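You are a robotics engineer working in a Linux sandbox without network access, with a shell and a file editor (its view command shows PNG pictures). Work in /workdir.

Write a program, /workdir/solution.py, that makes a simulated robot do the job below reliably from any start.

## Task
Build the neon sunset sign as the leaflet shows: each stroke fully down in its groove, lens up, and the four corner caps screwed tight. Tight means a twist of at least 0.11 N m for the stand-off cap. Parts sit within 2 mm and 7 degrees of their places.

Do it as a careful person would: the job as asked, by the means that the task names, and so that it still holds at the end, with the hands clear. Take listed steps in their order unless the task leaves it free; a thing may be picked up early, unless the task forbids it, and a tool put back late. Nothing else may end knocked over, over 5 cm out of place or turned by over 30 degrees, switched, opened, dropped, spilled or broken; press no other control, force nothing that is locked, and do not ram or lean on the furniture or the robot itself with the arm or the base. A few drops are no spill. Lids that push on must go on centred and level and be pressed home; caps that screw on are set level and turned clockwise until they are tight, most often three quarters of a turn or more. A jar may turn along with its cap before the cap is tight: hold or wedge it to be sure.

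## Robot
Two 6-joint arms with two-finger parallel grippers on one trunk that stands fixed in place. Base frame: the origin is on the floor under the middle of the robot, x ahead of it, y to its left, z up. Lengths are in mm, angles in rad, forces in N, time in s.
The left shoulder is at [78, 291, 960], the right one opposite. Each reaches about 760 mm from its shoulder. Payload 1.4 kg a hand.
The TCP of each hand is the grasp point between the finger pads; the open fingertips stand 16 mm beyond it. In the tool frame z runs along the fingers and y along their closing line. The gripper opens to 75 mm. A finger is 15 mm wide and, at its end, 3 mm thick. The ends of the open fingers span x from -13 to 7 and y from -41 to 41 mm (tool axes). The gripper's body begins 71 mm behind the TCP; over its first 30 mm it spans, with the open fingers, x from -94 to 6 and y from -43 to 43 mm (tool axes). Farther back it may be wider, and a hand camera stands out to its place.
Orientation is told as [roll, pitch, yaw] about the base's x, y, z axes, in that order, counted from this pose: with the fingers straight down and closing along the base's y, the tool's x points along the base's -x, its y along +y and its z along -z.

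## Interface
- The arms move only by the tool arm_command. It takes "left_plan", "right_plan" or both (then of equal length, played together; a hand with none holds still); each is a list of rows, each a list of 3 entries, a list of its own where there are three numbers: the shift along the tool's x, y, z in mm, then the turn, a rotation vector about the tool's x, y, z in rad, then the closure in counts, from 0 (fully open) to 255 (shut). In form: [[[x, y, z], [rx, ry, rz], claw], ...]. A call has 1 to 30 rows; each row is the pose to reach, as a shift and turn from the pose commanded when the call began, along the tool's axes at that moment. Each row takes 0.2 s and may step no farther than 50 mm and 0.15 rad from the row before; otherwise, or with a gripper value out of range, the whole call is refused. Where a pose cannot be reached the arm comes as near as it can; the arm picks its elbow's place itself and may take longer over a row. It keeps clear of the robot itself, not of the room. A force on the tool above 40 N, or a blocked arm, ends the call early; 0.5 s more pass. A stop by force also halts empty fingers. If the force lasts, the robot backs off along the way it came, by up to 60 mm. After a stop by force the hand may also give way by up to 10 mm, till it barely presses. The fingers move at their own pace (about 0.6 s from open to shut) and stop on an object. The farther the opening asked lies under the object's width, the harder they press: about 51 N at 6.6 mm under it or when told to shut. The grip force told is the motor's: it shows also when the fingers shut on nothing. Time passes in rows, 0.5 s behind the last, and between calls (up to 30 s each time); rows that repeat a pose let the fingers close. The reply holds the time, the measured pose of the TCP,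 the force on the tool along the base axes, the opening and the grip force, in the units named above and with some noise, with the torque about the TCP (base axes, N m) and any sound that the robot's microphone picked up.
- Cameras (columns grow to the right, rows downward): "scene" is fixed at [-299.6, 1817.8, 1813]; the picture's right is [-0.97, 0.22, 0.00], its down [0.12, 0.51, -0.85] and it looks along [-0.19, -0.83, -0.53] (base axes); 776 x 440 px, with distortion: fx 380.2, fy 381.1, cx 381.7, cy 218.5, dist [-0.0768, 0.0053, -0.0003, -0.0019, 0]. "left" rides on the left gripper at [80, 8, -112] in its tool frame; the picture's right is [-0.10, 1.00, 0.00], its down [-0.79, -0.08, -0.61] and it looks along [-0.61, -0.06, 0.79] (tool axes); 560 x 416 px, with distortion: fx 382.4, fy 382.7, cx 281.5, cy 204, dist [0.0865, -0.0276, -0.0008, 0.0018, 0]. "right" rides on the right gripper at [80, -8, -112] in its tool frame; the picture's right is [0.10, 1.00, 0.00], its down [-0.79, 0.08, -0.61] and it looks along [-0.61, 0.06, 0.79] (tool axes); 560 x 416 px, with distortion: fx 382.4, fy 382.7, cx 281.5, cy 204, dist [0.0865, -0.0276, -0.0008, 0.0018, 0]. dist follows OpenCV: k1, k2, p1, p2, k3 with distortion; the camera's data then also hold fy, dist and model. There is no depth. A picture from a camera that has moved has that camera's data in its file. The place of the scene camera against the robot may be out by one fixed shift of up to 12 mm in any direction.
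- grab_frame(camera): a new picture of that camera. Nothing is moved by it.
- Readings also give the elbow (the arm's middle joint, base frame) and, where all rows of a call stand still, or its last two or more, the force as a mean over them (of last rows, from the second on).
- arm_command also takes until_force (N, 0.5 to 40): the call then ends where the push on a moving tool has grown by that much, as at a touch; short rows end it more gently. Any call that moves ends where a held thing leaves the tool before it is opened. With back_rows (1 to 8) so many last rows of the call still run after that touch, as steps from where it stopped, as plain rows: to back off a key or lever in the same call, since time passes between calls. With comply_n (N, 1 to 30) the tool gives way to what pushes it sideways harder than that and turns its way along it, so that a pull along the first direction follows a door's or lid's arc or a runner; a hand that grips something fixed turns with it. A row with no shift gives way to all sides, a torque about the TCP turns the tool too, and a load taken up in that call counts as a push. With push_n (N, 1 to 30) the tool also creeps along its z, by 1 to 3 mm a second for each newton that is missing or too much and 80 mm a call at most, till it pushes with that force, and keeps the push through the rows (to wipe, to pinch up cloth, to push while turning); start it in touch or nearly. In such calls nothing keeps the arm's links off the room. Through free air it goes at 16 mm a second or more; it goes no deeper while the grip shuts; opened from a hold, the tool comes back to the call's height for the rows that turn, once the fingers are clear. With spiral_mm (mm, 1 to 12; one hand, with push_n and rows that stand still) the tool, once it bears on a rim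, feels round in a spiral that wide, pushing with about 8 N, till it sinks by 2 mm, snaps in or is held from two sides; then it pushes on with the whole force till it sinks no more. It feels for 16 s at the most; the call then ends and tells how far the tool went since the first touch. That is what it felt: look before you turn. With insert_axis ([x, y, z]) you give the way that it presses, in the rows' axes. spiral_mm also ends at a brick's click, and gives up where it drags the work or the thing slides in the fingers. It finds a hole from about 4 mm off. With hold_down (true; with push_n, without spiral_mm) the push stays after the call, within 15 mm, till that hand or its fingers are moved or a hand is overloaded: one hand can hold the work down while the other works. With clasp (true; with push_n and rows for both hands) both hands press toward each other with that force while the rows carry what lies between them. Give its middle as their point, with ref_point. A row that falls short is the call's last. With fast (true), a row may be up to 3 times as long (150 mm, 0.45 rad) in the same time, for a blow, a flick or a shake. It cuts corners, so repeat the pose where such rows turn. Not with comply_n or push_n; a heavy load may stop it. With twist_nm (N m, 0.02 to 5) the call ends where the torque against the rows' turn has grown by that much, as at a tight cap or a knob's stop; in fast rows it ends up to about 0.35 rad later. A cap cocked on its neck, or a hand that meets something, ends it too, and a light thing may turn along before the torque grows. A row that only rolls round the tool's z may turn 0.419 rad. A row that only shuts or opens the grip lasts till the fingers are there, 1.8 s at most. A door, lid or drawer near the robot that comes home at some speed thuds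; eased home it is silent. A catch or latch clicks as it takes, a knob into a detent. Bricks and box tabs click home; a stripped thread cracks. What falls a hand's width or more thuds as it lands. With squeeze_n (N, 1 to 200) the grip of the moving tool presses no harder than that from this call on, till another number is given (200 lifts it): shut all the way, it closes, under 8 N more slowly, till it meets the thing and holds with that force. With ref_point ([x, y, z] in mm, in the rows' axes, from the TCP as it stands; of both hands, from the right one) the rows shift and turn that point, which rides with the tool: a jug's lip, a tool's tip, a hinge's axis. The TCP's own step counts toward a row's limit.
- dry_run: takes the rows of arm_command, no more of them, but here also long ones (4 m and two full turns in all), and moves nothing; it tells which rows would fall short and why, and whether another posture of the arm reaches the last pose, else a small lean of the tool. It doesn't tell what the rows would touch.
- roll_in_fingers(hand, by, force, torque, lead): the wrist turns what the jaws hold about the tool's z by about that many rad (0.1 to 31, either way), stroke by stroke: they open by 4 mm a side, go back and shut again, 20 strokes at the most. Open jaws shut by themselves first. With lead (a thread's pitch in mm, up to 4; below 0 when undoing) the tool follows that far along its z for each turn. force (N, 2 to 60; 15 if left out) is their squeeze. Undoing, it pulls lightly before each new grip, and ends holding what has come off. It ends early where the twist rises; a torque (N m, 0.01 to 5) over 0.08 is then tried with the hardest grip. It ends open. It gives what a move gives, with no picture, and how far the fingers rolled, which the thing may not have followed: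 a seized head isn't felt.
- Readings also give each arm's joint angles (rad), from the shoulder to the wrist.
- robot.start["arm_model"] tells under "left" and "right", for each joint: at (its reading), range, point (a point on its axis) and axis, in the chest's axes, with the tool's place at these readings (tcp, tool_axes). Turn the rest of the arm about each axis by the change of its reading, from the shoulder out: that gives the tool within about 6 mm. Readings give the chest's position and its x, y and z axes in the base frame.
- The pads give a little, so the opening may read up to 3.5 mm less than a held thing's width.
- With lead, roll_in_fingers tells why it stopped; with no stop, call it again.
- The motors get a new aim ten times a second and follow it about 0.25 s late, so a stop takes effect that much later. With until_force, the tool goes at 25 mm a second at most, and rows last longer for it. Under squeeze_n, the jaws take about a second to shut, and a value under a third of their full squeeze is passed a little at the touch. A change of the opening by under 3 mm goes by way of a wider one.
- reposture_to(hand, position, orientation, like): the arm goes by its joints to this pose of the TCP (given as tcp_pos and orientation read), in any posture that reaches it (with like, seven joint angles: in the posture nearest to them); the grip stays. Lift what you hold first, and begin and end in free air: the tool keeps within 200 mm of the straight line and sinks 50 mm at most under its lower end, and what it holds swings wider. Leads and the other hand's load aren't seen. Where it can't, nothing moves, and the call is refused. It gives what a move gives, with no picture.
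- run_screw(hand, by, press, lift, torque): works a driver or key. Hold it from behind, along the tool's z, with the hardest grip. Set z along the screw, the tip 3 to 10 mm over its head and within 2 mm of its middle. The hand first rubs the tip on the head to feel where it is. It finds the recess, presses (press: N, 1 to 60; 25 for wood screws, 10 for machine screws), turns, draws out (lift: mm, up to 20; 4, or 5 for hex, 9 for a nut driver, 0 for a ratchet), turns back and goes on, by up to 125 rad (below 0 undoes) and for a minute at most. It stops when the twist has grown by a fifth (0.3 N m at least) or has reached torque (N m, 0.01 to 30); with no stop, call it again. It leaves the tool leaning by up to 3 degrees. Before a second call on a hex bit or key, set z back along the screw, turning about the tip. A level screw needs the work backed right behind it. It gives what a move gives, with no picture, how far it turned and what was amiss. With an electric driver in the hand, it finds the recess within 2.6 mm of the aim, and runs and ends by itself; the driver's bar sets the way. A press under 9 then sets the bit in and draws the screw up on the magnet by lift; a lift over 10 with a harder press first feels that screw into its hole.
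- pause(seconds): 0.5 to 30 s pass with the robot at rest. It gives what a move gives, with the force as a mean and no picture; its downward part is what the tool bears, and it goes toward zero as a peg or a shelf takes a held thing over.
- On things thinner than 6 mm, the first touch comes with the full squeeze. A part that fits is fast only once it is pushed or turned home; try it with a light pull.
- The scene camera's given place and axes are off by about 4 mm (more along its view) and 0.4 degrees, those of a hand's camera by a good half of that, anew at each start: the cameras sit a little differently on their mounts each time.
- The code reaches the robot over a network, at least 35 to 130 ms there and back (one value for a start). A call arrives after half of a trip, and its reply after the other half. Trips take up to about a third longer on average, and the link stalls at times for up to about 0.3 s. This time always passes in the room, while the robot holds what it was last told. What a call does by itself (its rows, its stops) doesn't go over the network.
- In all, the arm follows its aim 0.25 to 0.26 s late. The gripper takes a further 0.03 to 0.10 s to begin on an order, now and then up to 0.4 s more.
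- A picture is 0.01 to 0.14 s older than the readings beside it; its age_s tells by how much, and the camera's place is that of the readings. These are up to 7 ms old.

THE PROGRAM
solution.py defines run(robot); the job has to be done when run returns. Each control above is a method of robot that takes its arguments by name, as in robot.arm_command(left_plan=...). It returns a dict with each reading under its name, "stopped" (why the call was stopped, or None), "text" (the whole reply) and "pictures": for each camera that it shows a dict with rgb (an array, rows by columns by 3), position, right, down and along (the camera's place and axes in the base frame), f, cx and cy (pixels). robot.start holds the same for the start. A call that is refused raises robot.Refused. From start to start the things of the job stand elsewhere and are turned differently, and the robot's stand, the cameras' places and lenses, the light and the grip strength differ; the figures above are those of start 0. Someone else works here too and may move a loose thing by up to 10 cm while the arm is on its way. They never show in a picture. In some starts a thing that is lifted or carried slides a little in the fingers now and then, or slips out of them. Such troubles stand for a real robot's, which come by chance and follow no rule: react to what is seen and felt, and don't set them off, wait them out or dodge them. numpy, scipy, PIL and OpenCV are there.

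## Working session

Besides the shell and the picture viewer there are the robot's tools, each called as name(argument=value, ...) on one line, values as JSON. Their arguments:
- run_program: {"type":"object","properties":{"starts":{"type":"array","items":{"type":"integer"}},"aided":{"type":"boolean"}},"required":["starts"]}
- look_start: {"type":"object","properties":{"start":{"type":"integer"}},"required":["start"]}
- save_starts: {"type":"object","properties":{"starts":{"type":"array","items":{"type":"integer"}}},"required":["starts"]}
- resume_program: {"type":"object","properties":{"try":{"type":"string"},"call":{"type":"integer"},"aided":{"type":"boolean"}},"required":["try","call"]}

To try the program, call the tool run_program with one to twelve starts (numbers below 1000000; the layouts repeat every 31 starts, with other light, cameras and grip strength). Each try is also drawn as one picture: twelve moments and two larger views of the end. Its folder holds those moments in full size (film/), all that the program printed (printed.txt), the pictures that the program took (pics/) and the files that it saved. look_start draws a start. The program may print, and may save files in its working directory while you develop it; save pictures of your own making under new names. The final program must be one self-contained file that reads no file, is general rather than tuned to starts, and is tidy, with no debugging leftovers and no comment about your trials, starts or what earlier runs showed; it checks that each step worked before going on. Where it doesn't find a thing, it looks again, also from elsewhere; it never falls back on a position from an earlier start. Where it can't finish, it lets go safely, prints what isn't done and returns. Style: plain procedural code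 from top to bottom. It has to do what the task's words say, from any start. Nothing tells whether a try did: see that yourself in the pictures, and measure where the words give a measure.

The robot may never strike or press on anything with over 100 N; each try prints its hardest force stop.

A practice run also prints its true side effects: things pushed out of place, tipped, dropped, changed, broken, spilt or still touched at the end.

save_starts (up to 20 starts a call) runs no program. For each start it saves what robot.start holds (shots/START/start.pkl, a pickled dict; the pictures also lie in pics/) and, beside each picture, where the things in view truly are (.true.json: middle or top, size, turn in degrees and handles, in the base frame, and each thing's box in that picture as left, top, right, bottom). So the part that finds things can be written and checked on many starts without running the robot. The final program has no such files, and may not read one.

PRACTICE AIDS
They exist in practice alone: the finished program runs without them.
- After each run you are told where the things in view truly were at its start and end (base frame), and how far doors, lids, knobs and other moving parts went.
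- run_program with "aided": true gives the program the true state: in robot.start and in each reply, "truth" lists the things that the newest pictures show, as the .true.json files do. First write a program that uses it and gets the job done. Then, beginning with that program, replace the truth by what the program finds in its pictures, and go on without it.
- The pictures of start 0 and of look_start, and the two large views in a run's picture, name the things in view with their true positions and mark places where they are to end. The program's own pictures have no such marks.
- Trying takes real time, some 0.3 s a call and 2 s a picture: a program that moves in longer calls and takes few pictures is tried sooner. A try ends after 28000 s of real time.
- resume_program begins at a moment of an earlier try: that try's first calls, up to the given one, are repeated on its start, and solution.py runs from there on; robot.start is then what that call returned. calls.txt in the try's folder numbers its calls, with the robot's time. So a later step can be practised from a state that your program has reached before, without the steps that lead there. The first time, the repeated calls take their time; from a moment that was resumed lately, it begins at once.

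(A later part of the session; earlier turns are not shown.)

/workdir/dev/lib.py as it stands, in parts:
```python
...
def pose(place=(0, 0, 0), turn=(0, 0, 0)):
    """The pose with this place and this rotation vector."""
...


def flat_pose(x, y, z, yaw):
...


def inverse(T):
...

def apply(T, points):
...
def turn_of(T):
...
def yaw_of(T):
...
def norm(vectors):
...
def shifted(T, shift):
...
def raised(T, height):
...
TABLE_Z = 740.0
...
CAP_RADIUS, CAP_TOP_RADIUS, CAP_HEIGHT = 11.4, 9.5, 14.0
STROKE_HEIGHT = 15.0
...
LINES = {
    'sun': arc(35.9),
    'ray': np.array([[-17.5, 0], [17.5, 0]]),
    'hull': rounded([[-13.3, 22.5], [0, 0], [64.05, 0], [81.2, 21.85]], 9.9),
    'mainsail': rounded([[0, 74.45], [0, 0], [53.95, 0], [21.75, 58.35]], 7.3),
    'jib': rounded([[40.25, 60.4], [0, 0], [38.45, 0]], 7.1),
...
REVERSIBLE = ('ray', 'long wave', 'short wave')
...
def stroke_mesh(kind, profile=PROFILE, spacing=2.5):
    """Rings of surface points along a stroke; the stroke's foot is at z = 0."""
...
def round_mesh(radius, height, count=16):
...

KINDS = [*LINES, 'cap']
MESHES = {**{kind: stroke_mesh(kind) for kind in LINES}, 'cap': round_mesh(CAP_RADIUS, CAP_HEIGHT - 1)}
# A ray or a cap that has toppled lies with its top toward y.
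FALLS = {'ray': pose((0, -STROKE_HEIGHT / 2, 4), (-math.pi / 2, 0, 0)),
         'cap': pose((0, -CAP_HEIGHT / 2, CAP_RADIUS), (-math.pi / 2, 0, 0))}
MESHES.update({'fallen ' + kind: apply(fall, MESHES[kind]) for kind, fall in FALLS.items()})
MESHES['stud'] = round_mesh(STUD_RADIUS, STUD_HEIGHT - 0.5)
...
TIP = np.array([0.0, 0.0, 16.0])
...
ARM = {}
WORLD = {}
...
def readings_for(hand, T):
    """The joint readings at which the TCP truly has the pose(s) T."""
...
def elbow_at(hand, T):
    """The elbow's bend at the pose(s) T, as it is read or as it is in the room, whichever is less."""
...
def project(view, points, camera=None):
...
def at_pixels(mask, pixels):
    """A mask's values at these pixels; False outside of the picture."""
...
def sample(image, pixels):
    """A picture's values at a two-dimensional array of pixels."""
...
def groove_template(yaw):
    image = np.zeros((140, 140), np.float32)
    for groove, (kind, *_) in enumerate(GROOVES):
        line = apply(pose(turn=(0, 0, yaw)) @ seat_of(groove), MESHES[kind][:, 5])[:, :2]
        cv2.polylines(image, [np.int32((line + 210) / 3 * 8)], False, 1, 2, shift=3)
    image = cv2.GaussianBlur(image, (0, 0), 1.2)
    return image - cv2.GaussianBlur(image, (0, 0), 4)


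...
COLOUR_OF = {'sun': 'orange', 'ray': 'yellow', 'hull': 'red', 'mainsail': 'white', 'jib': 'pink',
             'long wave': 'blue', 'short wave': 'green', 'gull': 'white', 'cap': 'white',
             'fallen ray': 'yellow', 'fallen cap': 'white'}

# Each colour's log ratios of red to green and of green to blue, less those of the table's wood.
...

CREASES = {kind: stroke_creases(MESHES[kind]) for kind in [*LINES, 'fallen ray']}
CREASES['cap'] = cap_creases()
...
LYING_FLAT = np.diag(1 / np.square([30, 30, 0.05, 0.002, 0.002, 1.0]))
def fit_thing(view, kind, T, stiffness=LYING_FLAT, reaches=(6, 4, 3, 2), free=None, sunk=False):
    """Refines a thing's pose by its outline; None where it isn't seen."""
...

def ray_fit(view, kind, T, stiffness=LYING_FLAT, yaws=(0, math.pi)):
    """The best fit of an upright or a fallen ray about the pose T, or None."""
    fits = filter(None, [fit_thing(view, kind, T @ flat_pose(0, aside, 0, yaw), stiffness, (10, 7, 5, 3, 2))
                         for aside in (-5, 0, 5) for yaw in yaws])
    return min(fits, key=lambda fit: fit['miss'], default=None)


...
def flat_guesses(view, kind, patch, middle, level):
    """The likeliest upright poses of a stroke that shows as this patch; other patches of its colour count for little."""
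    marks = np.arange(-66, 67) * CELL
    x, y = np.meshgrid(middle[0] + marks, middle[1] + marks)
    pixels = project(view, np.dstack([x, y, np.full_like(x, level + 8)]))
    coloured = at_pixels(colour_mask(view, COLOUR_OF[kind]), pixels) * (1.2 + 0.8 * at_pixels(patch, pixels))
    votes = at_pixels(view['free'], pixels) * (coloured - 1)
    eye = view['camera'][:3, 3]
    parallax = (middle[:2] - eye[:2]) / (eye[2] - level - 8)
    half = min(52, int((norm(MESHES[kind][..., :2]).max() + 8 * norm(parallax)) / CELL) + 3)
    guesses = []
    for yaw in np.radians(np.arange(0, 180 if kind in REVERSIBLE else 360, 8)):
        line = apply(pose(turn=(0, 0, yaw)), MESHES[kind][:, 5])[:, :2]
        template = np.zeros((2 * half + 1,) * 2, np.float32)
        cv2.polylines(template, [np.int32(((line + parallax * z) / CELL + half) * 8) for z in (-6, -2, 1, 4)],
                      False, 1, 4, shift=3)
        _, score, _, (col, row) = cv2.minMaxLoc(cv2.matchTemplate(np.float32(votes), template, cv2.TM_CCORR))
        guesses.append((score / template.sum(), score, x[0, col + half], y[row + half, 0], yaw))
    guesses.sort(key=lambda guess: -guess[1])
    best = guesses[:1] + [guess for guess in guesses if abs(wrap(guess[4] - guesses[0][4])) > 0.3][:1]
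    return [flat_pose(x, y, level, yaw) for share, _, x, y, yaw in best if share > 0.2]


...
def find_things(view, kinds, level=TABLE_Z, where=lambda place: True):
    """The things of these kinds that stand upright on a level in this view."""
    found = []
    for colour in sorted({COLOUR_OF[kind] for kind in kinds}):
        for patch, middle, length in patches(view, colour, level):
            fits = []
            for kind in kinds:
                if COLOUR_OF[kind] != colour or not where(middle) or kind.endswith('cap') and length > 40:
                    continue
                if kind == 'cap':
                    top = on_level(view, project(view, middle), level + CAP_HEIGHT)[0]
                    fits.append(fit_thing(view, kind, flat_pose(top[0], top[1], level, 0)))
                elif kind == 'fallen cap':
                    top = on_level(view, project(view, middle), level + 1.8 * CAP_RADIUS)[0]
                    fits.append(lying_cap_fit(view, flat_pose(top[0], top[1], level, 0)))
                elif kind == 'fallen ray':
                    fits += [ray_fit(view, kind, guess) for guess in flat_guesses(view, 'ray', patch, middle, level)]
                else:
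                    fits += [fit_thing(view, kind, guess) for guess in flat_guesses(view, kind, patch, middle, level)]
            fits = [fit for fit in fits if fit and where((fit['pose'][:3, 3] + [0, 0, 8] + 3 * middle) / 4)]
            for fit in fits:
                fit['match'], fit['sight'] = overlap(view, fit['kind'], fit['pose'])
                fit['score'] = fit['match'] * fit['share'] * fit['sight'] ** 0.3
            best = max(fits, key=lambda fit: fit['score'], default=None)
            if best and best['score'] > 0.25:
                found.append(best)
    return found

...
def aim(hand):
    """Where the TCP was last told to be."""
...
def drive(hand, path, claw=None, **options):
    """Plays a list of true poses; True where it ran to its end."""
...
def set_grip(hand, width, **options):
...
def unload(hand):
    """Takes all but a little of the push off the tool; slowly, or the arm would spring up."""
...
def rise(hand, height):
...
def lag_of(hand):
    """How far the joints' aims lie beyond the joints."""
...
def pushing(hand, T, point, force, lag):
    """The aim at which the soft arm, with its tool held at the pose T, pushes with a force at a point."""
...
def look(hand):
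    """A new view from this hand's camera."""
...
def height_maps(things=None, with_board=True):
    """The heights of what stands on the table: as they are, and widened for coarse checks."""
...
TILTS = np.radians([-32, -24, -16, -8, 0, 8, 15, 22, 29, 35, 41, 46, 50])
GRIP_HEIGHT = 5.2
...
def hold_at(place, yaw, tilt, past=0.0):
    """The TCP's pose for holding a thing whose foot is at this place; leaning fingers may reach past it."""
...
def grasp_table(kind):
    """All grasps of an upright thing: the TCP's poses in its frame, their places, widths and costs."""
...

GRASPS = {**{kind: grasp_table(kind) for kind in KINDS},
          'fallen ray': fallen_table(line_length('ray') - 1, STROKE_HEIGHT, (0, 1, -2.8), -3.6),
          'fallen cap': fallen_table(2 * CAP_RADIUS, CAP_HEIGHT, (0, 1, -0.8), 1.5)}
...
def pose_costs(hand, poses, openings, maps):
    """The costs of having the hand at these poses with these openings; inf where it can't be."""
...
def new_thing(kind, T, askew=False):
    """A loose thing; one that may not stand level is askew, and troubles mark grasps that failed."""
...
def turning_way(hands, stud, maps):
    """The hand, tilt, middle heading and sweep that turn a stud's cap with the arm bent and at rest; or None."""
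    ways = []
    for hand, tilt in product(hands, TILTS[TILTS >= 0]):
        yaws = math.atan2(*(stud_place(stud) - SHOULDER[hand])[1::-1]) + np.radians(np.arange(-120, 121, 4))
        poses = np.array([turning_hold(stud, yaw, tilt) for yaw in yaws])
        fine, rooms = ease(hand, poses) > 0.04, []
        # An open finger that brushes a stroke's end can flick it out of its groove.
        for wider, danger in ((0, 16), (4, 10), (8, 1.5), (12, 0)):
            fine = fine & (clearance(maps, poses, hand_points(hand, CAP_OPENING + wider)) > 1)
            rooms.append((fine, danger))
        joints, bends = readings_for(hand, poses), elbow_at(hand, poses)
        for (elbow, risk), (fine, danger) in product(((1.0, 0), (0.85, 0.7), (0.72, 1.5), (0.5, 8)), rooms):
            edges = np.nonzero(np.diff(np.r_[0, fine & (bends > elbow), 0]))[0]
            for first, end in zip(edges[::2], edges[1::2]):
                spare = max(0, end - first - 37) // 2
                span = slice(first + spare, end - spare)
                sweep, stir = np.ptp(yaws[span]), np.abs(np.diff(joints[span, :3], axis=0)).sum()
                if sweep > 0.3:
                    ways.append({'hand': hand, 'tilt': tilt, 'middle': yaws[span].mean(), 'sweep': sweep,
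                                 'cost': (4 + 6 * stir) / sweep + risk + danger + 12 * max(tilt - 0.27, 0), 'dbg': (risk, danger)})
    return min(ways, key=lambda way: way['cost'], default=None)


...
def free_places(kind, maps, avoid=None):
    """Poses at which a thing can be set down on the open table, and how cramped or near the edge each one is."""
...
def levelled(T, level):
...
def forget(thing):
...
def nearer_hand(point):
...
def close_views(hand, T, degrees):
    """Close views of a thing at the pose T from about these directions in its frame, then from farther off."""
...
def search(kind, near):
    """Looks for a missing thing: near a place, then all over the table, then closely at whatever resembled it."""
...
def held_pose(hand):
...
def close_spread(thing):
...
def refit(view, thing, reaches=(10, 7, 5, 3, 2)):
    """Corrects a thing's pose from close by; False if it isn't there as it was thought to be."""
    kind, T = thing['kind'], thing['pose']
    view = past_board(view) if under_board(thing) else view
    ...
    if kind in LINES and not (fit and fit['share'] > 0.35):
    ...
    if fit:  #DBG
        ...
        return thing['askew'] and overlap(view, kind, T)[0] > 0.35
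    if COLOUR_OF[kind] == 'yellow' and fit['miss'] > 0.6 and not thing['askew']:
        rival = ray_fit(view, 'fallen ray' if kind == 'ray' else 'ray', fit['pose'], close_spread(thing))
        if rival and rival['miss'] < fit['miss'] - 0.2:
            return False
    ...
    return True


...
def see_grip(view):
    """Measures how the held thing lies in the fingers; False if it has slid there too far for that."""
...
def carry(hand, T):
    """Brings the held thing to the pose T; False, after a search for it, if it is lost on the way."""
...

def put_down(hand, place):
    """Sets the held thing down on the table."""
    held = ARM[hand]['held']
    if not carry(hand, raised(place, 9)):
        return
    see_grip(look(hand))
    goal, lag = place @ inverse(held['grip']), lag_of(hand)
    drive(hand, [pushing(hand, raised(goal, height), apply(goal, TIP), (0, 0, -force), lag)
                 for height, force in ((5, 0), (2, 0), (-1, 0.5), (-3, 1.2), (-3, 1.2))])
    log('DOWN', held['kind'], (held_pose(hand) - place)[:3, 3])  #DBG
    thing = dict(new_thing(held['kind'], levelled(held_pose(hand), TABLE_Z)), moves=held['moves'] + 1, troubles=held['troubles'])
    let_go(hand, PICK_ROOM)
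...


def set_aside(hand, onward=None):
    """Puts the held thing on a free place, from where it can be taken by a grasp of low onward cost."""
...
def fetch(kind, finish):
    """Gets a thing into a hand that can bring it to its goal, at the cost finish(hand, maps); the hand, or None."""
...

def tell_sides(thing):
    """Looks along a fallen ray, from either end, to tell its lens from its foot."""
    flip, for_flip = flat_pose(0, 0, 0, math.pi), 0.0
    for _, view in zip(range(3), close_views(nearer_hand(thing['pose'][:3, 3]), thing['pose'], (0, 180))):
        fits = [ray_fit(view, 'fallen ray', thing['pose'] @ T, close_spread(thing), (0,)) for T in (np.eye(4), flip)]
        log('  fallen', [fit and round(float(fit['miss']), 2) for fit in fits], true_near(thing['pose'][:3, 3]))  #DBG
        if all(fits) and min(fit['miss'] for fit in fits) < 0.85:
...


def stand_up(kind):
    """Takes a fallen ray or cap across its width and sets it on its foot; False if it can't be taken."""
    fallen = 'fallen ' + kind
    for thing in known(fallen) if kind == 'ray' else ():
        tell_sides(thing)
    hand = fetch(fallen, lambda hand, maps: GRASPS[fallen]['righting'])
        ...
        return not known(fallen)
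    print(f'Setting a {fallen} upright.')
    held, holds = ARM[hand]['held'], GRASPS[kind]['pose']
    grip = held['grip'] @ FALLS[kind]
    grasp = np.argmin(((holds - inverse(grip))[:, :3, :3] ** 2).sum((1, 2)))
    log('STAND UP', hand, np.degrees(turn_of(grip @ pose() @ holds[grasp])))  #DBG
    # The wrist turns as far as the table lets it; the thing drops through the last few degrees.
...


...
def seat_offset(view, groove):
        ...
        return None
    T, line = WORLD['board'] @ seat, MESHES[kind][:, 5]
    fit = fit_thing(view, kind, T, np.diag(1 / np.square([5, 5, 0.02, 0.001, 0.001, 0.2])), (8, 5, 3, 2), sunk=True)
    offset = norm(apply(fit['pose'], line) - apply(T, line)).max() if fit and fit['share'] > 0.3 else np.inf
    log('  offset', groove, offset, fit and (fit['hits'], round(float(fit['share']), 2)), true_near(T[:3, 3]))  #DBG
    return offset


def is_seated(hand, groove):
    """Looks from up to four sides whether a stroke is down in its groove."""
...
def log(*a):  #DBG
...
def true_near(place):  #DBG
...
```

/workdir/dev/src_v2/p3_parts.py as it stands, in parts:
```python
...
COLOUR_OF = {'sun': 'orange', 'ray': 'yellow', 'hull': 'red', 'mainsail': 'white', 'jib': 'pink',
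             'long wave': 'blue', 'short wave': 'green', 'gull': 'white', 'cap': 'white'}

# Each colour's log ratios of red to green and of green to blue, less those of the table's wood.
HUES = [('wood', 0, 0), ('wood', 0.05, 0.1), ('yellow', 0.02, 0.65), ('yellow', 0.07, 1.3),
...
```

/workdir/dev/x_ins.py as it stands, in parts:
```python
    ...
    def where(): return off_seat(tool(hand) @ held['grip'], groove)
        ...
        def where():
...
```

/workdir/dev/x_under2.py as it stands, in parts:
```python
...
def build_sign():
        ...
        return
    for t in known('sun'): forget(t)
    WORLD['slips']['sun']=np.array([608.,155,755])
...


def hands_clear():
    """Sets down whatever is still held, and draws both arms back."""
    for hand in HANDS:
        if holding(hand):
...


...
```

```bash
cd /workdir/dev; sed -n 235,376p src/p1_geom.py; cat pv.py ld.py; tail -25 ../runs/039_start110/printed.txt; grep -n "" ../runs/039_start110/calls.txt | tail -3
```

```text
SHOULDER_REACH, WRIST_DROP = 20.0, 74.0
WRIST_IN_TOOL = np.array([-44.0, 0.0, -166.3])
JOINT_LOW = np.array([-2.58, -1.535, 0.035, -1.535, 0.035, -2.059])
JOINT_HIGH = np.array([3.01, 2.059, 3.054, 1.535, 3.106, 2.059])
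STRAIGHTEST_ELBOW = 0.42
JOINT_STIFFNESS = np.array([80.0, 80.0, 80.0, 10.0, 10.0, 10.0])
TIP = np.array([0.0, 0.0, 16.0])
FULL_OPENING = 75.0
# The plate that carries the arms, and the corners of the hand by which the robot keeps clear of it.
PLATE_FRONT, PLATE_HALF_WIDTH, PLATE_TOP = 173.0, 450.0, 842.0
HAND_CORNERS = np.array([(x, y, z, 1.0) for x in (-92, 2) for y in (-34, 34) for z in (-71, -86, -101)]
                        + [(x, y, z, 1.0) for x in (75, 100) for y in (-24, 24) for z in (-100, -134)])


def camera_mount(hand):
    T = pose((79.6, 7.8 * SIDE[hand], -112.2))
    ahead = unit(np.array([-0.6092, -0.0597 * SIDE[hand], 0.7907]))
    right = np.array([-0.0975 * SIDE[hand], 0.9952, 0.0])
    right = unit(right - ahead * (ahead @ right))
    T[:3, :3] = np.c_[right, np.cross(ahead, right), ahead]
    return T


MOUNT = {hand: camera_mount(hand) for hand in HANDS}


def forward(hand, joints):
    """The TCP's pose(s) at these joint angles."""
    q, s = np.asarray(joints, float), SIDE[hand]
    heading, elbow = -s * q[..., 0], q[..., 1] + q[..., 2] - FOREARM_BEND
    pitch = q[..., 1] + q[..., 2] + q[..., 3] - math.pi
    out = (SHOULDER_REACH + UPPER_ARM * np.sin(q[..., 1]) + FOREARM * np.sin(elbow)
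           - WRIST_DROP * np.sin(pitch))
    up = UPPER_ARM * np.cos(q[..., 1]) + FOREARM * np.cos(elbow) - WRIST_DROP * np.cos(pitch)
    wrist = np.stack([pitch, s * (q[..., 4] - math.pi / 2), s * q[..., 5]], -1)
    axes = (Rotation.from_rotvec(heading[..., None] * [0, 0, 1])
            * Rotation.from_euler('YXZ', wrist)).as_matrix() @ FINGERS_DOWN
    T = np.zeros(q.shape[:-1] + (4, 4))
    T[..., :3, :3], T[..., 3, 3] = axes, 1
    T[..., :3, 3] = (SHOULDER[hand] + np.stack([out * np.cos(heading), out * np.sin(heading), up], -1)
                     - axes @ WRIST_IN_TOOL)
    return T


def backward(hand, T):
    """The joint angles for the TCP's pose(s); out of reach, the elbow comes out straight."""
    s, axes = SIDE[hand], T[..., :3, :3] @ FINGERS_DOWN
    wrist = T[..., :3, 3] + T[..., :3, :3] @ WRIST_IN_TOOL - SHOULDER[hand]
    heading = np.arctan2(wrist[..., 1], wrist[..., 0])
    cos, sin = np.cos(heading)[..., None], np.sin(heading)[..., None]
    ahead = cos * axes[..., 0, :] + sin * axes[..., 1, :]
    beside = cos * axes[..., 1, :] - sin * axes[..., 0, :]
    pitch = np.arctan2(ahead[..., 2], axes[..., 2, 2])
    out = np.hypot(wrist[..., 0], wrist[..., 1]) - SHOULDER_REACH + WRIST_DROP * np.sin(pitch)
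    up = wrist[..., 2] + WRIST_DROP * np.cos(pitch)
    span = np.hypot(out, up)
    at_shoulder = (UPPER_ARM ** 2 + span ** 2 - FOREARM ** 2) / (2 * UPPER_ARM * span)
    at_elbow = (UPPER_ARM ** 2 + FOREARM ** 2 - span ** 2) / (2 * UPPER_ARM * FOREARM)
    shoulder = math.pi / 2 - np.arctan2(up, out) - np.arccos(np.clip(at_shoulder, -1, 1))
    elbow = math.pi + FOREARM_BEND - np.arccos(np.clip(at_elbow, -1, 1))
    return np.stack([-s * heading, shoulder, elbow, pitch - shoulder - elbow + math.pi,
                     math.pi / 2 - s * np.arcsin(np.clip(beside[..., 2], -1, 1)),
                     s * np.arctan2(beside[..., 0], beside[..., 1])], -1)


# ---------------------------------------------------------------- what is known

# An arm's errors: six joint offsets, its base's shift, its camera's shift and turn, the sag of
# three joints and its base's lean.
ERROR_SPREAD = np.r_[np.radians([2, 2, 2, 4, 4, 6]), [2, 2, 2], [2.5, 2.5, 2.5],
                     np.radians([0.3, 0.3, 0.3]), np.radians([0.15, 0.3, 0.2, 0.4])]
USUAL_SAG = np.radians([0.22, 0.35, 0.25])
USUAL_LEAN = math.radians(-0.75)
WRIST_PLAY = math.radians(0.1)

ARM = {}
WORLD = {}


def joint_errors(errors, joints):
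    """How far the joints truly stand from their readings."""
    q = np.asarray(joints, float)
    upper, fore = np.sin(q[..., 1]), np.sin(q[..., 1] + q[..., 2] - FOREARM_BEND)
    wrist = np.sin(q[..., 1] + q[..., 2] + q[..., 3]) + 0.12 * np.cos(q[..., 5])
    sideways = np.cos(q[..., 4]) - 0.25 * np.sin(q[..., 5])
    off = np.zeros(q.shape) + errors[:6]
    off[..., 1:4] += (errors[15:18] + USUAL_SAG) * np.stack(
        [1.3 * upper + fore + 0.3 * wrist - 1.7, 1.7 * fore + 0.6 * wrist - 1.6, 1.6 * wrist], -1)
    off[..., 3] += WRIST_PLAY * np.tanh(wrist / 0.07)
    off[..., 4] += WRIST_PLAY * np.tanh(sideways / 0.08)
    return off


def base_error(hand, errors):
    return turned(pose(errors[6:9]), (0, errors[18] + USUAL_LEAN, 0), SHOULDER[hand])


def true_pose(hand, joints, errors=None):
    """Where the TCP truly is at these joint readings."""
    errors = ARM[hand]['errors'] if errors is None else errors
    return base_error(hand, errors) @ forward(hand, joints + joint_errors(errors, joints))


def readings_for(hand, T):
    """The joint readings at which the TCP truly has the pose(s) T."""
    errors = ARM[hand]['errors']
    joints = backward(hand, inverse(base_error(hand, errors)) @ T)
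    return joints - joint_errors(errors, joints - joint_errors(errors, joints - errors[:6]))


def true_mount(hand, errors=None):
    errors = ARM[hand]['errors'] if errors is None else errors
    return shifted(MOUNT[hand], errors[9:12]) @ pose(turn=errors[12:15])


def frame_shift(hand):
    """The readings are about right with the hand at home, so all that the errors add there is a shift of the frame."""
    home = tool_pose((290, 300 * SIDE[hand], 970), 0, 0)
    return (true_pose(hand, backward(hand, home)) - home)[:3, 3]


def elbow_at(hand, T):
    """The elbow's bend at the pose(s) T, as it is read or as it is in the room, whichever is less."""
    return np.minimum(readings_for(hand, T)[..., 2], backward(hand, shifted(T, -frame_shift(hand)))[..., 2])


def in_reach(hand, T, elbow):
    """The pose T, drawn toward the shoulder until the elbow has this bend."""
    inward = unit((SHOULDER[hand] - T[:3, 3]) * [1, 1, 0])
    if elbow_at(hand, T) >= elbow:
        return T
    poses = np.array([shifted(T, distance * inward) for distance in range(1, 150, 2)])
    return poses[np.argmax(elbow_at(hand, poses) >= elbow)]


def ease(hand, T):
    """The room, in rad, that the joints have at the pose(s) T; below 0 it is out of reach."""
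    read, elbow = readings_for(hand, T), elbow_at(hand, T)
    room = np.minimum(read - JOINT_LOW, JOINT_HIGH - read).min(-1)
    x, y, z, _ = np.moveaxis(forward(hand, read) @ HAND_CORNERS.T, -2, 0)
    gap = np.max([x - PLATE_FRONT, np.abs(y) - PLATE_HALF_WIDTH, z - PLATE_TOP - 12], 0).min(-1)
    return np.min([room - 0.05, (elbow - STRAIGHTEST_ELBOW) / 2, (2.75 - elbow) / 2, (gap - 2) / 120], 0)
import glob,json,cv2,sys,numpy as np
from sheet import sheet
def files(run):
    d=glob.glob(f'/workdir/runs/{run}')[0]
    fs=[f for f in sorted(glob.glob(d+'/pics/*.png'),key=lambda f:int(f.split('/')[-1].split('_')[0])) if '/000_' not in f]
    g=[l.split() for l in open(d+'/calls.txt') if 'grab' in l]
    return [(int(c[0]),float(c[1]),f) for c,f in zip(g,fs)]
if __name__=='__main__':
    F=[x for x in files(sys.argv[1]) if int(sys.argv[2])<=x[0]<=int(sys.argv[3])]
    ims=[]
    for c,t,f in F:
        j=json.load(open(f[:-4]+'.json')); print(c,t,f.split('/')[-1],np.round(j['position']),np.round(j['along'],2))
        im=cv2.imread(f); cv2.putText(im,'c%d %s'%(c,f.split('_')[-1][0]),(5,im.shape[0]-8),0,0.8,(0,255,255),2); ims.append(im)
    sheet(ims,4,scale=float(sys.argv[4]) if len(sys.argv)>4 else 0.65)
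import lib,glob,pickle,cv2,numpy as np,json,re,copy
from lib import *
from sheet import sheet
np.set_printoptions(linewidth=200,suppress=True)
lib.log=lambda *a: print(*[np.round(x, 2).tolist() if isinstance(x, (np.ndarray, float, np.floating)) else x for x in a])
def load(run):
    d=glob.glob(f'/workdir/runs/{run}')[0]
    D=pickle.load(open(d+'/dump.pkl','rb'))
    D['files']=[f for f in sorted(glob.glob(d+'/pics/*.png'),key=lambda f:int(f.split('/')[-1].split('_')[0])) if '/000_' not in f]
    ARM.clear(); ARM.update(copy.deepcopy(D['arm'])); WORLD.clear(); WORLD.update(copy.deepcopy(D['world'])); D['dir']=d
    return D
def getview(D,i,final=False):
    v=D['views'][i]; pic=dict(v['picture']); pic['rgb']=cv2.imread(D['files'][i])[...,::-1]
    if not final:
        s=copy.deepcopy(v['state']); ARM.update(s['arm']); WORLD.update(s['world'])
    w=make_view(v['hand'],pic,v['joints'],v['width']); w['n']=i
    return w
def bgr(view): return view['rgb'][...,::-1].copy()
def crop(view,c,r,z,gamma=1.0):
    M=np.array([[z,0,-z*(c[0]-r[0])],[0,z,-z*(c[1]-r[1])]],float)
    im=cv2.warpAffine(bgr(view),M,(int(2*r[0]*z),int(2*r[1]*z)),flags=cv2.INTER_CUBIC)
    im=(255*(im/255.)**gamma).astype(np.uint8)
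    return im,lambda p:(np.asarray(p)-np.array(c)+r)*z
def dots(im,P,col=(0,255,255),r=1):
    for p in np.reshape(P,(-1,2)):
        if abs(p).max()<5000: cv2.circle(im,(int(p[0]*8),int(p[1]*8)),int(r*8),col,-1,cv2.LINE_AA,3)
def draw(im,v,kind,T,f=lambda p:p,col=(0,255,255),r=1,sunk=False):
    rel=inverse(v['camera'])@T; p,d,a,b=(SUNK_CREASES if sunk else CREASES)[kind].transpose(1,0,2); s=inverse(rel)[:3,3]-p
    dots(im,f(to_pixels(v,apply(rel,p[((a*s).sum(1)>0)!=((b*s).sum(1)>0)]))),col,r)
KN={'neon sun':'sun','neon ray':'ray','neon hull':'hull','neon mainsail':'mainsail','neon jib':'jib','long neon wave':'long wave','short neon wave':'short wave','neon gull':'gull','stand-off cap':'cap'}
def truth(s):
    th={}
    for c in ['scene','left','right']:
        for t in json.load(open(f'/workdir/shots/{int(s)%31}/pics/000_{c}.true.json'))['things']: th[(t['name'],tuple(t['centre']))]=t
    return list(th.values())
def show(D,idx,cols=4,scale=0.85,zoom=None):
    ims=[]
    for i in idx:
        im=cv2.imread(D['files'][i])
        if zoom: im=cv2.resize(im[max(0,150-zoom*3//4):150+zoom*3//4,280-zoom:280+zoom],None,fx=280/zoom,fy=280/zoom,interpolation=cv2.INTER_CUBIC)
        cv2.putText(im,'v%d'%i,(5,im.shape[0]-8),0,0.7,(0,255,255),2); ims.append(im)
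    sheet(ims,cols,scale=scale)
The cap is not seen where it was.
Stroke 1, the sun, is in.
Stroke 2, the ray, is in.
Stroke 3, the ray, is in.
Stroke 4, the ray, is in.
Stroke 5, the ray, is in.
The ray is out of reach; raking it in.
Setting a fallen ray upright.
Stroke 6, the ray, is in.
Stroke 7, the hull, is in.
Stroke 8, the mainsail, is in.
The short wave is out of reach; raking it in.
Stroke 9, the jib, is in.
Stroke 10, the long wave, is in.
The long wave has slipped out of the left hand.
Stroke 11, the long wave, is in.
The long wave is not seen where it was.
The long wave is not seen where it was.
The long wave is not seen where it was.
The long wave is not seen where it was.
The long wave is not seen where it was.
The long wave is not seen where it was.
The long wave is not seen where it was.
Not done: stroke 12 (long wave), stroke 13 (short wave), stroke 14 (short wave), stroke 15 (gull), stroke 16 (gull), cap 1, cap 2, cap 3, cap 4
1566:1566 2701.2 s arm_command
1567:1567 2701.3 s grab_frame
1568:1568 2705.3 s arm_command
```

```bash
cd /workdir/dev; rm -rf src_v13b; cp -r src src_v13b; python - <<'E'
import re
def sub(f,a,b,n=1):
    s=open('src/'+f).read(); assert s.count(a)==n,(f,a,s.count(a)); open('src/'+f,'w').write(s.replace(a,b))
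sub('p5_plan.py',", 'dbg': (risk, danger)})","})")
# seat check
sub('p7_d_stroke.py',"""    T, line = WORLD['board'] @ seat, MESHES[kind][:, 5]
""","""    T, line = WORLD['board'] @ seat, MESHES[kind][:, 5]
    lens = project(view, apply(T, MESHES[kind][:, 4:7].reshape(-1, 3)))
    shades = sample(view['smooth'], lens[None])[0, at_pixels(view['free'], lens) > 0].max(-1)
    # An empty groove has the outline and the hue of a white stroke, but is darker than the table.
    if COLOUR_OF[kind] == 'white' and len(shades) and np.median(shades) < 0.7 * ARM[view['hand']]['wood'].max():
        log('  dark lens', groove, np.median(shades) / ARM[view['hand']]['wood'].max())  #DBG
        return np.inf
""")
# fallen waves
sub('p1_geom.py',"""KINDS = [*LINES, 'cap']
MESHES = {**{kind: stroke_mesh(kind) for kind in LINES}, 'cap': round_mesh(CAP_RADIUS, CAP_HEIGHT - 1)}
# A ray or a cap that has toppled lies with its top toward y.
FALLS = {'ray': pose((0, -STROKE_HEIGHT / 2, 4), (-math.pi / 2, 0, 0)),
         'cap': pose((0, -CAP_HEIGHT / 2, CAP_RADIUS), (-math.pi / 2, 0, 0))}
""","""def resting(kind, T):
    \"\"\"The pose T, raised or lowered till a thing of this kind touches the level z = 0.\"\"\"
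    return raised(T, -apply(T, MESHES[kind])[..., 2].min())


def fall_of(kind):
    \"\"\"The pose in which a ray or a wave comes to rest on its side.\"\"\"
    on_side = pose((0, -STROKE_HEIGHT / 2, 0), (-math.pi / 2, 0, 0))
    poses = [resting(kind, pose(turn=(0, pitch, 0)) @ on_side) for pitch in np.radians(np.arange(-40, 41) / 4)]
    return min(poses, key=lambda T: T[2, 3])


def when_upright(kind):
    return kind.replace('fallen ', '')


KINDS = [*LINES, 'cap']
MESHES = {**{kind: stroke_mesh(kind) for kind in LINES}, 'cap': round_mesh(CAP_RADIUS, CAP_HEIGHT - 1)}
# A ray, a wave or a cap that has toppled lies with its top toward y.
FALLS = {**{kind: fall_of(kind) for kind in REVERSIBLE}, 'cap': pose((0, -CAP_HEIGHT / 2, CAP_RADIUS), (-math.pi / 2, 0, 0))}
""")
sub('p3_parts.py',"""'gull': 'white', 'cap': 'white',
             'fallen ray': 'yellow', 'fallen cap': 'white'}
""","""'gull': 'white', 'cap': 'white'}
COLOUR_OF.update({'fallen ' + kind: COLOUR_OF[kind] for kind in FALLS})
""")
sub('p3_parts.py',"for kind in [*LINES, 'fallen ray']}","for kind in MESHES if when_upright(kind) in LINES}")
sub('p3_parts.py','''def ray_fit(view, kind, T, stiffness=LYING_FLAT, yaws=(0, math.pi)):
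    """The best fit of an upright or a fallen ray about the pose T, or None."""''','''def fit_about(view, kind, T, stiffness=LYING_FLAT, yaws=(0, math.pi)):
    """The best fit of an upright or a fallen ray or wave about the pose T, or None."""''')
sub('p3_parts.py',"180 if kind in REVERSIBLE else 360","180 if when_upright(kind) in REVERSIBLE else 360")
sub('p3_parts.py',"MESHES[kind][:, 5])[:, :2]\n        template","MESHES[kind].mean(1))[:, :2]\n        template")
sub('p3_parts.py',"The likeliest upright poses of a stroke","The likeliest level poses of a stroke")
sub('p3_parts.py',"""                elif kind == 'fallen ray':
                    fits += [ray_fit(view, kind, guess) for guess in flat_guesses(view, 'ray', patch, middle, level)]
                else:
                    fits += [fit_thing(view, kind, guess) for guess in flat_guesses(view, kind, patch, middle, level)]
""","""                else:
                    refine = fit_thing if kind in LINES else fit_about
                    fits += [refine(view, kind, guess) for guess in flat_guesses(view, kind, patch, middle, level)]
""")
sub('p3_parts.py',"The things of these kinds that stand upright on a level","The things of these kinds that rest on a level")
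sub('p7_b_handle.py',"""    if COLOUR_OF[kind] == 'yellow' and fit['miss'] > 0.6 and not thing['askew']:
        rival = ray_fit(view, 'fallen ray' if kind == 'ray' else 'ray', fit['pose'], close_spread(thing))
""","""    if when_upright(kind) in REVERSIBLE and fit['miss'] > 0.6 and not thing['askew']:
        rival = fit_about(view, 'fallen ' + kind if kind in LINES else when_upright(kind), fit['pose'], close_spread(thing))
        log('  rival', rival and rival['miss'])  #DBG
""")
sub('p5_plan.py',"""GRASPS = {**{kind: grasp_table(kind) for kind in KINDS},
""","""def crest_table(kind):
    \"\"\"The grasps of a fallen wave by its crest, from foot to top, with the costs of rolling it upright from each.\"\"\"
    crest = max(apply(FALLS[when_upright(kind)], MESHES[when_upright(kind)][:, 5]), key=lambda point: point[2])
    place, tilts = np.array([crest[0], 0, crest[2] - GRIP_HEIGHT - 2.8]), np.tile(TILTS, 2)
    return {'pose': np.array([hold_at(place, yaw, tilt) for yaw in (0, math.pi) for tilt in TILTS]),
            'place': np.tile(place, (len(tilts), 1)), 'width': np.full(len(tilts), STROKE_HEIGHT),
            'righting': np.where((tilts > -0.1) & (tilts < 0.3), 0, np.inf), 'cost': (tilts / 0.8) ** 2}


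GRASPS = {**{kind: grasp_table(kind) for kind in KINDS},
          **{kind: crest_table(kind) for kind in ('fallen long wave', 'fallen short wave')},
""")
sub('p7_c_board.py','''def tell_sides(thing):
    """Looks along a fallen ray, from either end, to tell its lens from its foot."""
    flip, for_flip = flat_pose(0, 0, 0, math.pi), 0.0
    for _, view in zip(range(3), close_views(nearer_hand(thing['pose'][:3, 3]), thing['pose'], (0, 180))):
        fits = [ray_fit(view, 'fallen ray', thing['pose'] @ T, close_spread(thing), (0,)) for T in (np.eye(4), flip)]
''','''
# ---------------------------------------------------------------- setting up what has toppled

# The hand can roll this far with its fingertips on the table; a wave tips the rest of the way by itself.
WAVE_ROLL = math.radians(63)


def tell_sides(thing):
    """Tells a fallen stroke's lens from its foot: a ray shows that from its ends, a wave from its sides."""
    kind, flip, for_flip = thing['kind'], flat_pose(0, 0, 0, math.pi), 0.0
    directions = (0, 180) if kind == 'fallen ray' else (90, -90)
    for _, view in zip(range(3), close_views(nearer_hand(thing['pose'][:3, 3]), thing['pose'], directions)):
        fits = [fit_about(view, kind, thing['pose'] @ T, close_spread(thing), (0,)) for T in (np.eye(4), flip)]
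''')
sub('p7_c_board.py','''def stand_up(kind):
    """Takes a fallen ray or cap across its width and sets it on its foot; False if it can't be taken."""
    fallen = 'fallen ' + kind
    for thing in known(fallen) if kind == 'ray' else ():
''','''def roll_up(hand):
    """Rolls the held wave most of the way onto its foot, and draws the fingers out from under it along the table."""
    held, maps = ARM[hand]['held'], height_maps()
    places, cramped = free_places(held['kind'], maps)
    leaning = resting(held['kind'], pose(turn=(WAVE_ROLL, 0, 0)))
    holds = [places @ pose((0, -back, 12)) @ leaning @ inverse(held['grip']) for back in (0, 35)]
    costs = cramped + sum(pose_costs(hand, poses, np.full(len(poses), STROKE_HEIGHT), maps) for poses in holds)
    costs += 12 * np.maximum(1.2 - elbow_at(hand, holds[0]), 0) + norm((places - held['pose'])[:, :2, 3]) / 300
    if not np.isfinite(costs).any():
        return set_aside(hand)
    place = places[costs.argmin()]
    log('ROLL UP', hand, place[:2, 3], math.degrees(yaw_of(place)), costs.min(), readings_for(hand, holds[0][costs.argmin()]))  #DBG
    if not lower_onto(hand, place @ leaning):
        return
    log('  leaning', np.degrees(turn_of(inverse(place) @ held_pose(hand))), (held_pose(hand) - place @ leaning)[:3, 3])  #DBG
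    look(hand)  #DBG
    upright = levelled(held_pose(hand), TABLE_Z)
    unload(hand)
    set_grip(hand, ARM[hand]['width'] + 4)
    look(hand)  #DBG
    start, ARM[hand]['held'] = aim(hand), None
    drive(hand, [shifted(start, -back * place[:3, 1]) for back in (3, 7, 12, 18, 26, 35)])
    look(hand)  #DBG
    WORLD['things'].append(new_thing(when_upright(held['kind']), upright))
    rise(hand, 45)


def stand_up(kind):
    """Takes a fallen thing and sets it on its foot; False if it can't be taken."""
    fallen = 'fallen ' + kind
    for thing in known(fallen) if kind in LINES else ():
''')
sub('p7_c_board.py',"""    print(f'Setting a {fallen} upright.')
""","""    print(f'Setting a {fallen} upright.')
    if kind.endswith('wave'):
        roll_up(hand)
        return True
""")
sub('p7_b_handle.py','''def put_down(hand, place):
    """Sets the held thing down on the table."""
    held = ARM[hand]['held']
    if not carry(hand, raised(place, 9)):
        return
    see_grip(look(hand))
    goal, lag = place @ inverse(held['grip']), lag_of(hand)
    drive(hand, [pushing(hand, raised(goal, height), apply(goal, TIP), (0, 0, -force), lag)
                 for height, force in ((5, 0), (2, 0), (-1, 0.5), (-3, 1.2), (-3, 1.2))])
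    log('DOWN', held['kind'], (held_pose(hand) - place)[:3, 3])  #DBG
''','''def lower_onto(hand, place):
    """Brings the held thing to a pose on the table and presses it lightly down; False if it is lost on the way."""
    if not carry(hand, raised(place, 9)):
        return False
    see_grip(look(hand))
    goal, lag = place @ inverse(ARM[hand]['held']['grip']), lag_of(hand)
    drive(hand, [pushing(hand, raised(goal, height), apply(goal, TIP), (0, 0, -force), lag)
                 for height, force in ((5, 0), (2, 0), (-1, 0.5), (-3, 1.2), (-3, 1.2))])
    log('DOWN', ARM[hand]['held']['kind'], (held_pose(hand) - place)[:3, 3])  #DBG
    return True


def put_down(hand, place):
    """Sets the held thing down on the table."""
    held = ARM[hand]['held']
    if not lower_onto(hand, place):
        return
''')
E
grep -n "ray_fit" src/* ; grep -n -A4 "^FINGER\b\|^FINGER =" src/p2_board.py; grep -n -A5 "^def levelled\|^def sample\|^def at_pixels" src/*.py
cat > x_wave_body.txt <<'E'
    for kind in ('long wave', 'short wave'):
        table = GRASPS[kind]
        tilt = np.degrees(np.arccos(-table['pose'][:, 2, 2]))
        hand = fetch(kind, lambda hand, maps: np.where((tilt < 16) & (norm(table['place']) < 19) & (norm(table['place']) > 10), 0, np.inf))
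        log('TIPPING', hand)
        if hand is None: continue
        roll_up(hand)
        thing = WORLD['things'][-1]; forget(thing)
        log('FOUND', search(kind, thing['pose'][:3, 3]), WORLD['things'][-1]['kind'], WORLD['things'][-1]['pose'][:3, 3], true_near(thing['pose'][:3, 3]))
        for attempt in range(2):
            if not known('fallen ' + kind): break
            log('STOOD', stand_up(kind))
            thing = WORLD['things'][-1]; forget(thing)
            log('FOUND', search(kind, thing['pose'][:3, 3]), WORLD['things'][-1]['kind'], WORLD['things'][-1]['pose'][:3, 3], thing['pose'][:3, 3], math.degrees(yaw_of(thing['pose'])), true_near(thing['pose'][:3, 3]))
E
python - <<'E'
s=open('/workdir/dev/x_under2.py').read()
a=s.index("    for t in known('sun')"); b=s.index("\n\ndef hands_clear")
open('/workdir/dev/x_wave.py','w').write(s[:a]+open('/workdir/dev/x_wave_body.txt').read()+s[b:])
E
./mk.sh x_wave.py; python undef.py ../solution.py; python -c "
from lib import *
np.set_printoptions(suppress=True,precision=2)
for k in FALLS: print(k, FALLS[k][:3,3], np.degrees(turn_of(FALLS[k])))
for k in ('fallen long wave','fallen short wave'): print(GRASPS[k]['place'][0], GRASPS[k]['righting'])
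"; cat oracle.py | head -80
```

```text
62:FINGER = np.array([[16, 5.7, -5, 3.0], [-3, 5.7, -19, 5.5], [-18, 5.7, -30, 10.5], [-45, 6, -55, 21.0],
63-                   [-62, 6, -80, 25.0], [-72, 6, -94, 25.0]])
64-BODY_ROW = 320
65-
66-
src/p2_board.py:44:def at_pixels(mask, pixels):
src/p2_board.py-45-    """A mask's values at these pixels; False outside of the picture."""
src/p2_board.py-46-    x, y = np.rint(pixels[..., 0]).astype(int), np.rint(pixels[..., 1]).astype(int)
src/p2_board.py-47-    inside = (x >= 0) & (y >= 0) & (x < mask.shape[1]) & (y < mask.shape[0])
src/p2_board.py-48-    return inside & (mask[np.clip(y, 0, mask.shape[0] - 1), np.clip(x, 0, mask.shape[1] - 1)] > 0)
src/p2_board.py-49-
--
src/p2_board.py:51:def sample(image, pixels):
src/p2_board.py-52-    """A picture's values at a two-dimensional array of pixels."""
src/p2_board.py-53-    pixels = pixels.astype(np.float32)
src/p2_board.py-54-    return cv2.remap(image, pixels[..., 0], pixels[..., 1], cv2.INTER_LINEAR, borderMode=cv2.BORDER_REPLICATE)
src/p2_board.py-55-
src/p2_board.py-56-
--
src/p6_survey.py:54:def levelled(T, level):
src/p6_survey.py-55-    return flat_pose(T[0, 3], T[1, 3], level, yaw_of(T))
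src/p6_survey.py-56-
src/p6_survey.py-57-
src/p6_survey.py-58-def off_board(view):
src/p6_survey.py-59-    """A test for places on the table that the board doesn't hide in this view."""
unused globals ['_', 'build_cap', 'mend_strokes', 'off_seat', 'rake_in_far_things', 'run', 'time']
unused in find_things {'place'}
unused in rake {'maps'}
unused in stand_up {'maps'}
unused in trace {'plans'}
unused in build_sign {'maps', 'attempt'}
unused in work {'robot'}
UNDEFINED in work {'traceback'}
ray [ 0.  -7.5  4. ] [-90.  -0.  -0.]
long wave [ 0.   -7.5   7.11] [-89.93  -4.12  -4.12]
short wave [ 0.   -7.5   6.12] [-89.92  -4.32  -4.32]
cap [ 0.  -7.  11.4] [-90.  -0.  -0.]
[39.73  0.    2.59] [inf inf inf inf  0.  0.  0. inf inf inf inf inf inf inf inf inf inf  0.
  0.  0. inf inf inf inf inf inf]
[27.77  0.    0.62] [inf inf inf inf  0.  0.  0. inf inf inf inf inf inf inf inf inf inf  0.
  0.  0. inf inf inf inf inf inf]
# whole-job dry run: kinematic robot, oracle vision; catches slips in the code and dead ends in the planning
import sys,time,os,types,math,pickle,numpy as np
src=open('/workdir/dev/lib.py').read()+open('/workdir/dev/src/p8_main.py').read()
def make(s,verbose):
    M=types.ModuleType('m'); exec(compile(src,'/workdir/dev/full.py','exec'),M.__dict__); g=M.__dict__
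    import ld
    W,A=M.WORLD,M.ARM; out=[]
    def log(*a):
        line=' '.join(str(np.round(x,1).tolist() if isinstance(x,(np.ndarray,float,np.floating)) else x) for x in a)
        if verbose and not line.startswith(' '): print('[%.0f]'%W.get('time',0),line,flush=True)
        out.append(line)
    g['log']=log; g['trace']=lambda *a:W.setdefault('calls',0); g['keep_view']=lambda *a:None; g['dump']=lambda:None
    class Fake:
        class Refused(Exception): pass
        def __init__(r):
            r.start=pickle.load(open(f'/workdir/shots/{s}/start.pkl','rb')); r.r=dict(r.start); r.T={}; r.shut={h:0 for h in M.HANDS}
            for h in M.HANDS:
                T=M.pose(r.r[h+'_tcp_pos']); T[:3,:3]=M.Rotation.from_euler('xyz',r.r[h+'_orientation']).as_matrix()@M.FINGERS_DOWN; r.T[h]=T
        def arm_command(r,**k):
            for h in M.HANDS:
                if h+'_plan' in k:
                    p=k[h+'_plan']; prev=np.eye(4); f=3 if k.get('fast') else 1
                    for row in p:
                        T=M.pose(row[0],row[1]); d=M.inverse(prev)@T; assert M.norm(d[:3,3])<=50*f and M.norm(M.turn_of(d))<=.15*f; prev=T
                    r.T[h]=r.T[h]@T; r.r[h+'_tcp_pos']=r.T[h][:3,3].tolist(); r.r[h+'_orientation']=M.Rotation.from_matrix(r.T[h][:3,:3]@M.FINGERS_DOWN).as_euler('xyz').tolist()
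                    r.r[h+'_width']=max(75*(1-p[-1][2]/255),r.shut[h])
            r.r['t']+=.2*len(p)+.6; r.r['text']=''; r.r['stopped']=None; return r.r
        def pause(r,seconds): r.r['t']+=seconds+.55; return r.r
        def grab_frame(r,camera): r.r['t']+=.3; return {'pictures':{camera:r.start['pictures'][camera]}}
    R=Fake()
    def survey():
        L=pickle.load(open('/workdir/dev/layouts.pkl','rb'))[s]
        W.update(board=M.levelled(L['board'],770),fixtures=np.maximum(M.PLATE,np.where(M.MAP_POINTS[...,0]<200,740,L['fixtures'])).astype(np.float32),table=L['table'],unseen=L['unseen'])
        n={}
        for k,T in L['things']:
            n[k]=n.get(k,0)+1
            if n[k]<=M.KIT[k]: W['things'].append(M.new_thing(k,T))
        for h in M.HANDS: A[h]['errors']=L['errors'][h]; A[h]['sights']=[0]*9
        log('N',len(W['things'])); return True
    g['survey']=survey; g['refit']=lambda *a,**k:True; g['see_board']=lambda *a,**k:True; g['locate_board']=lambda *a,**k:True
    g['see_grip']=lambda view,*a:True; g['see_stud']=lambda *a:None
    g['seat_offset']=lambda *a:0.5; g['overlap']=lambda *a:(1,1); g['cap_height']=lambda *a:0.0
    def wrapf(name,before=None,after=None):
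        f=g[name]
        def w(*a,**k):
            if before: before(*a,**k)
            x=f(*a,**k); return after(x,*a,**k) if after else x
        g[name]=w
    def shut(h,w): R.shut[h]=w
    wrapf('pick',lambda p:shut(p['hand'],M.GRASPS[p['thing']['kind']]['width'][p['grasp']]-1))
    wrapf('let_go',None,lambda x,h,room:shut(h,0))
    wrapf('pull_board',lambda goal:[shut(h,5) for h in M.HANDS],lambda x,goal:([shut(h,0) for h in M.HANDS],x and W.update(board=goal),x)[2])
    wrapf('press_in',None,lambda x,*a:True); wrapf('press_on',None,lambda x,*a:True)
    wrapf('tighten',lambda stud,way:shut(way['hand'],22),lambda x,stud,way:(shut(way['hand'],0),(True,25.))[1])
    g['see_cap']=lambda *a:True
    def search(kind,near):
        log('SEARCH',kind,near)
        if W.get('raked') is not None and W['raked']['kind']==kind: W['things'].append(W.pop('raked')); return True
        return False
    g['search']=search
    wrapf('rake',lambda t:W.update(raked=t))
    return M,R,out
if __name__=='__main__':
    open('/workdir/dev/full.py','w').write(src)
    for s in [int(a) for a in sys.argv[1:] if a!='-v']:
        t0=time.time(); M,R,out=make(s,'-v' in sys.argv); M.print=lambda *a:out.append('END '+str(a)); M.run(R)
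        c=lambda k:sum(l.startswith(k) for l in out)
        print(s,out[0],'picks',c('closed'),'down',c('DOWN'),'away',c('AWAY'),'pull',c('PULL'),'rake',c('RAKE'),[l for l in out if l.startswith('FAILED') or 'Had to' in l or 'Not done' in l],'tilts',[int(l.split("'tilt', ")[1].split(',')[0]) for l in out if l.startswith('PLAN') and 'tilt' in l and l.endswith("'')")],[l[8:] for l in out if l.startswith('ARRANGE')],'sim %.0f cpu %.0f'%(R.r['t'],time.time()-t0),flush=True)
```

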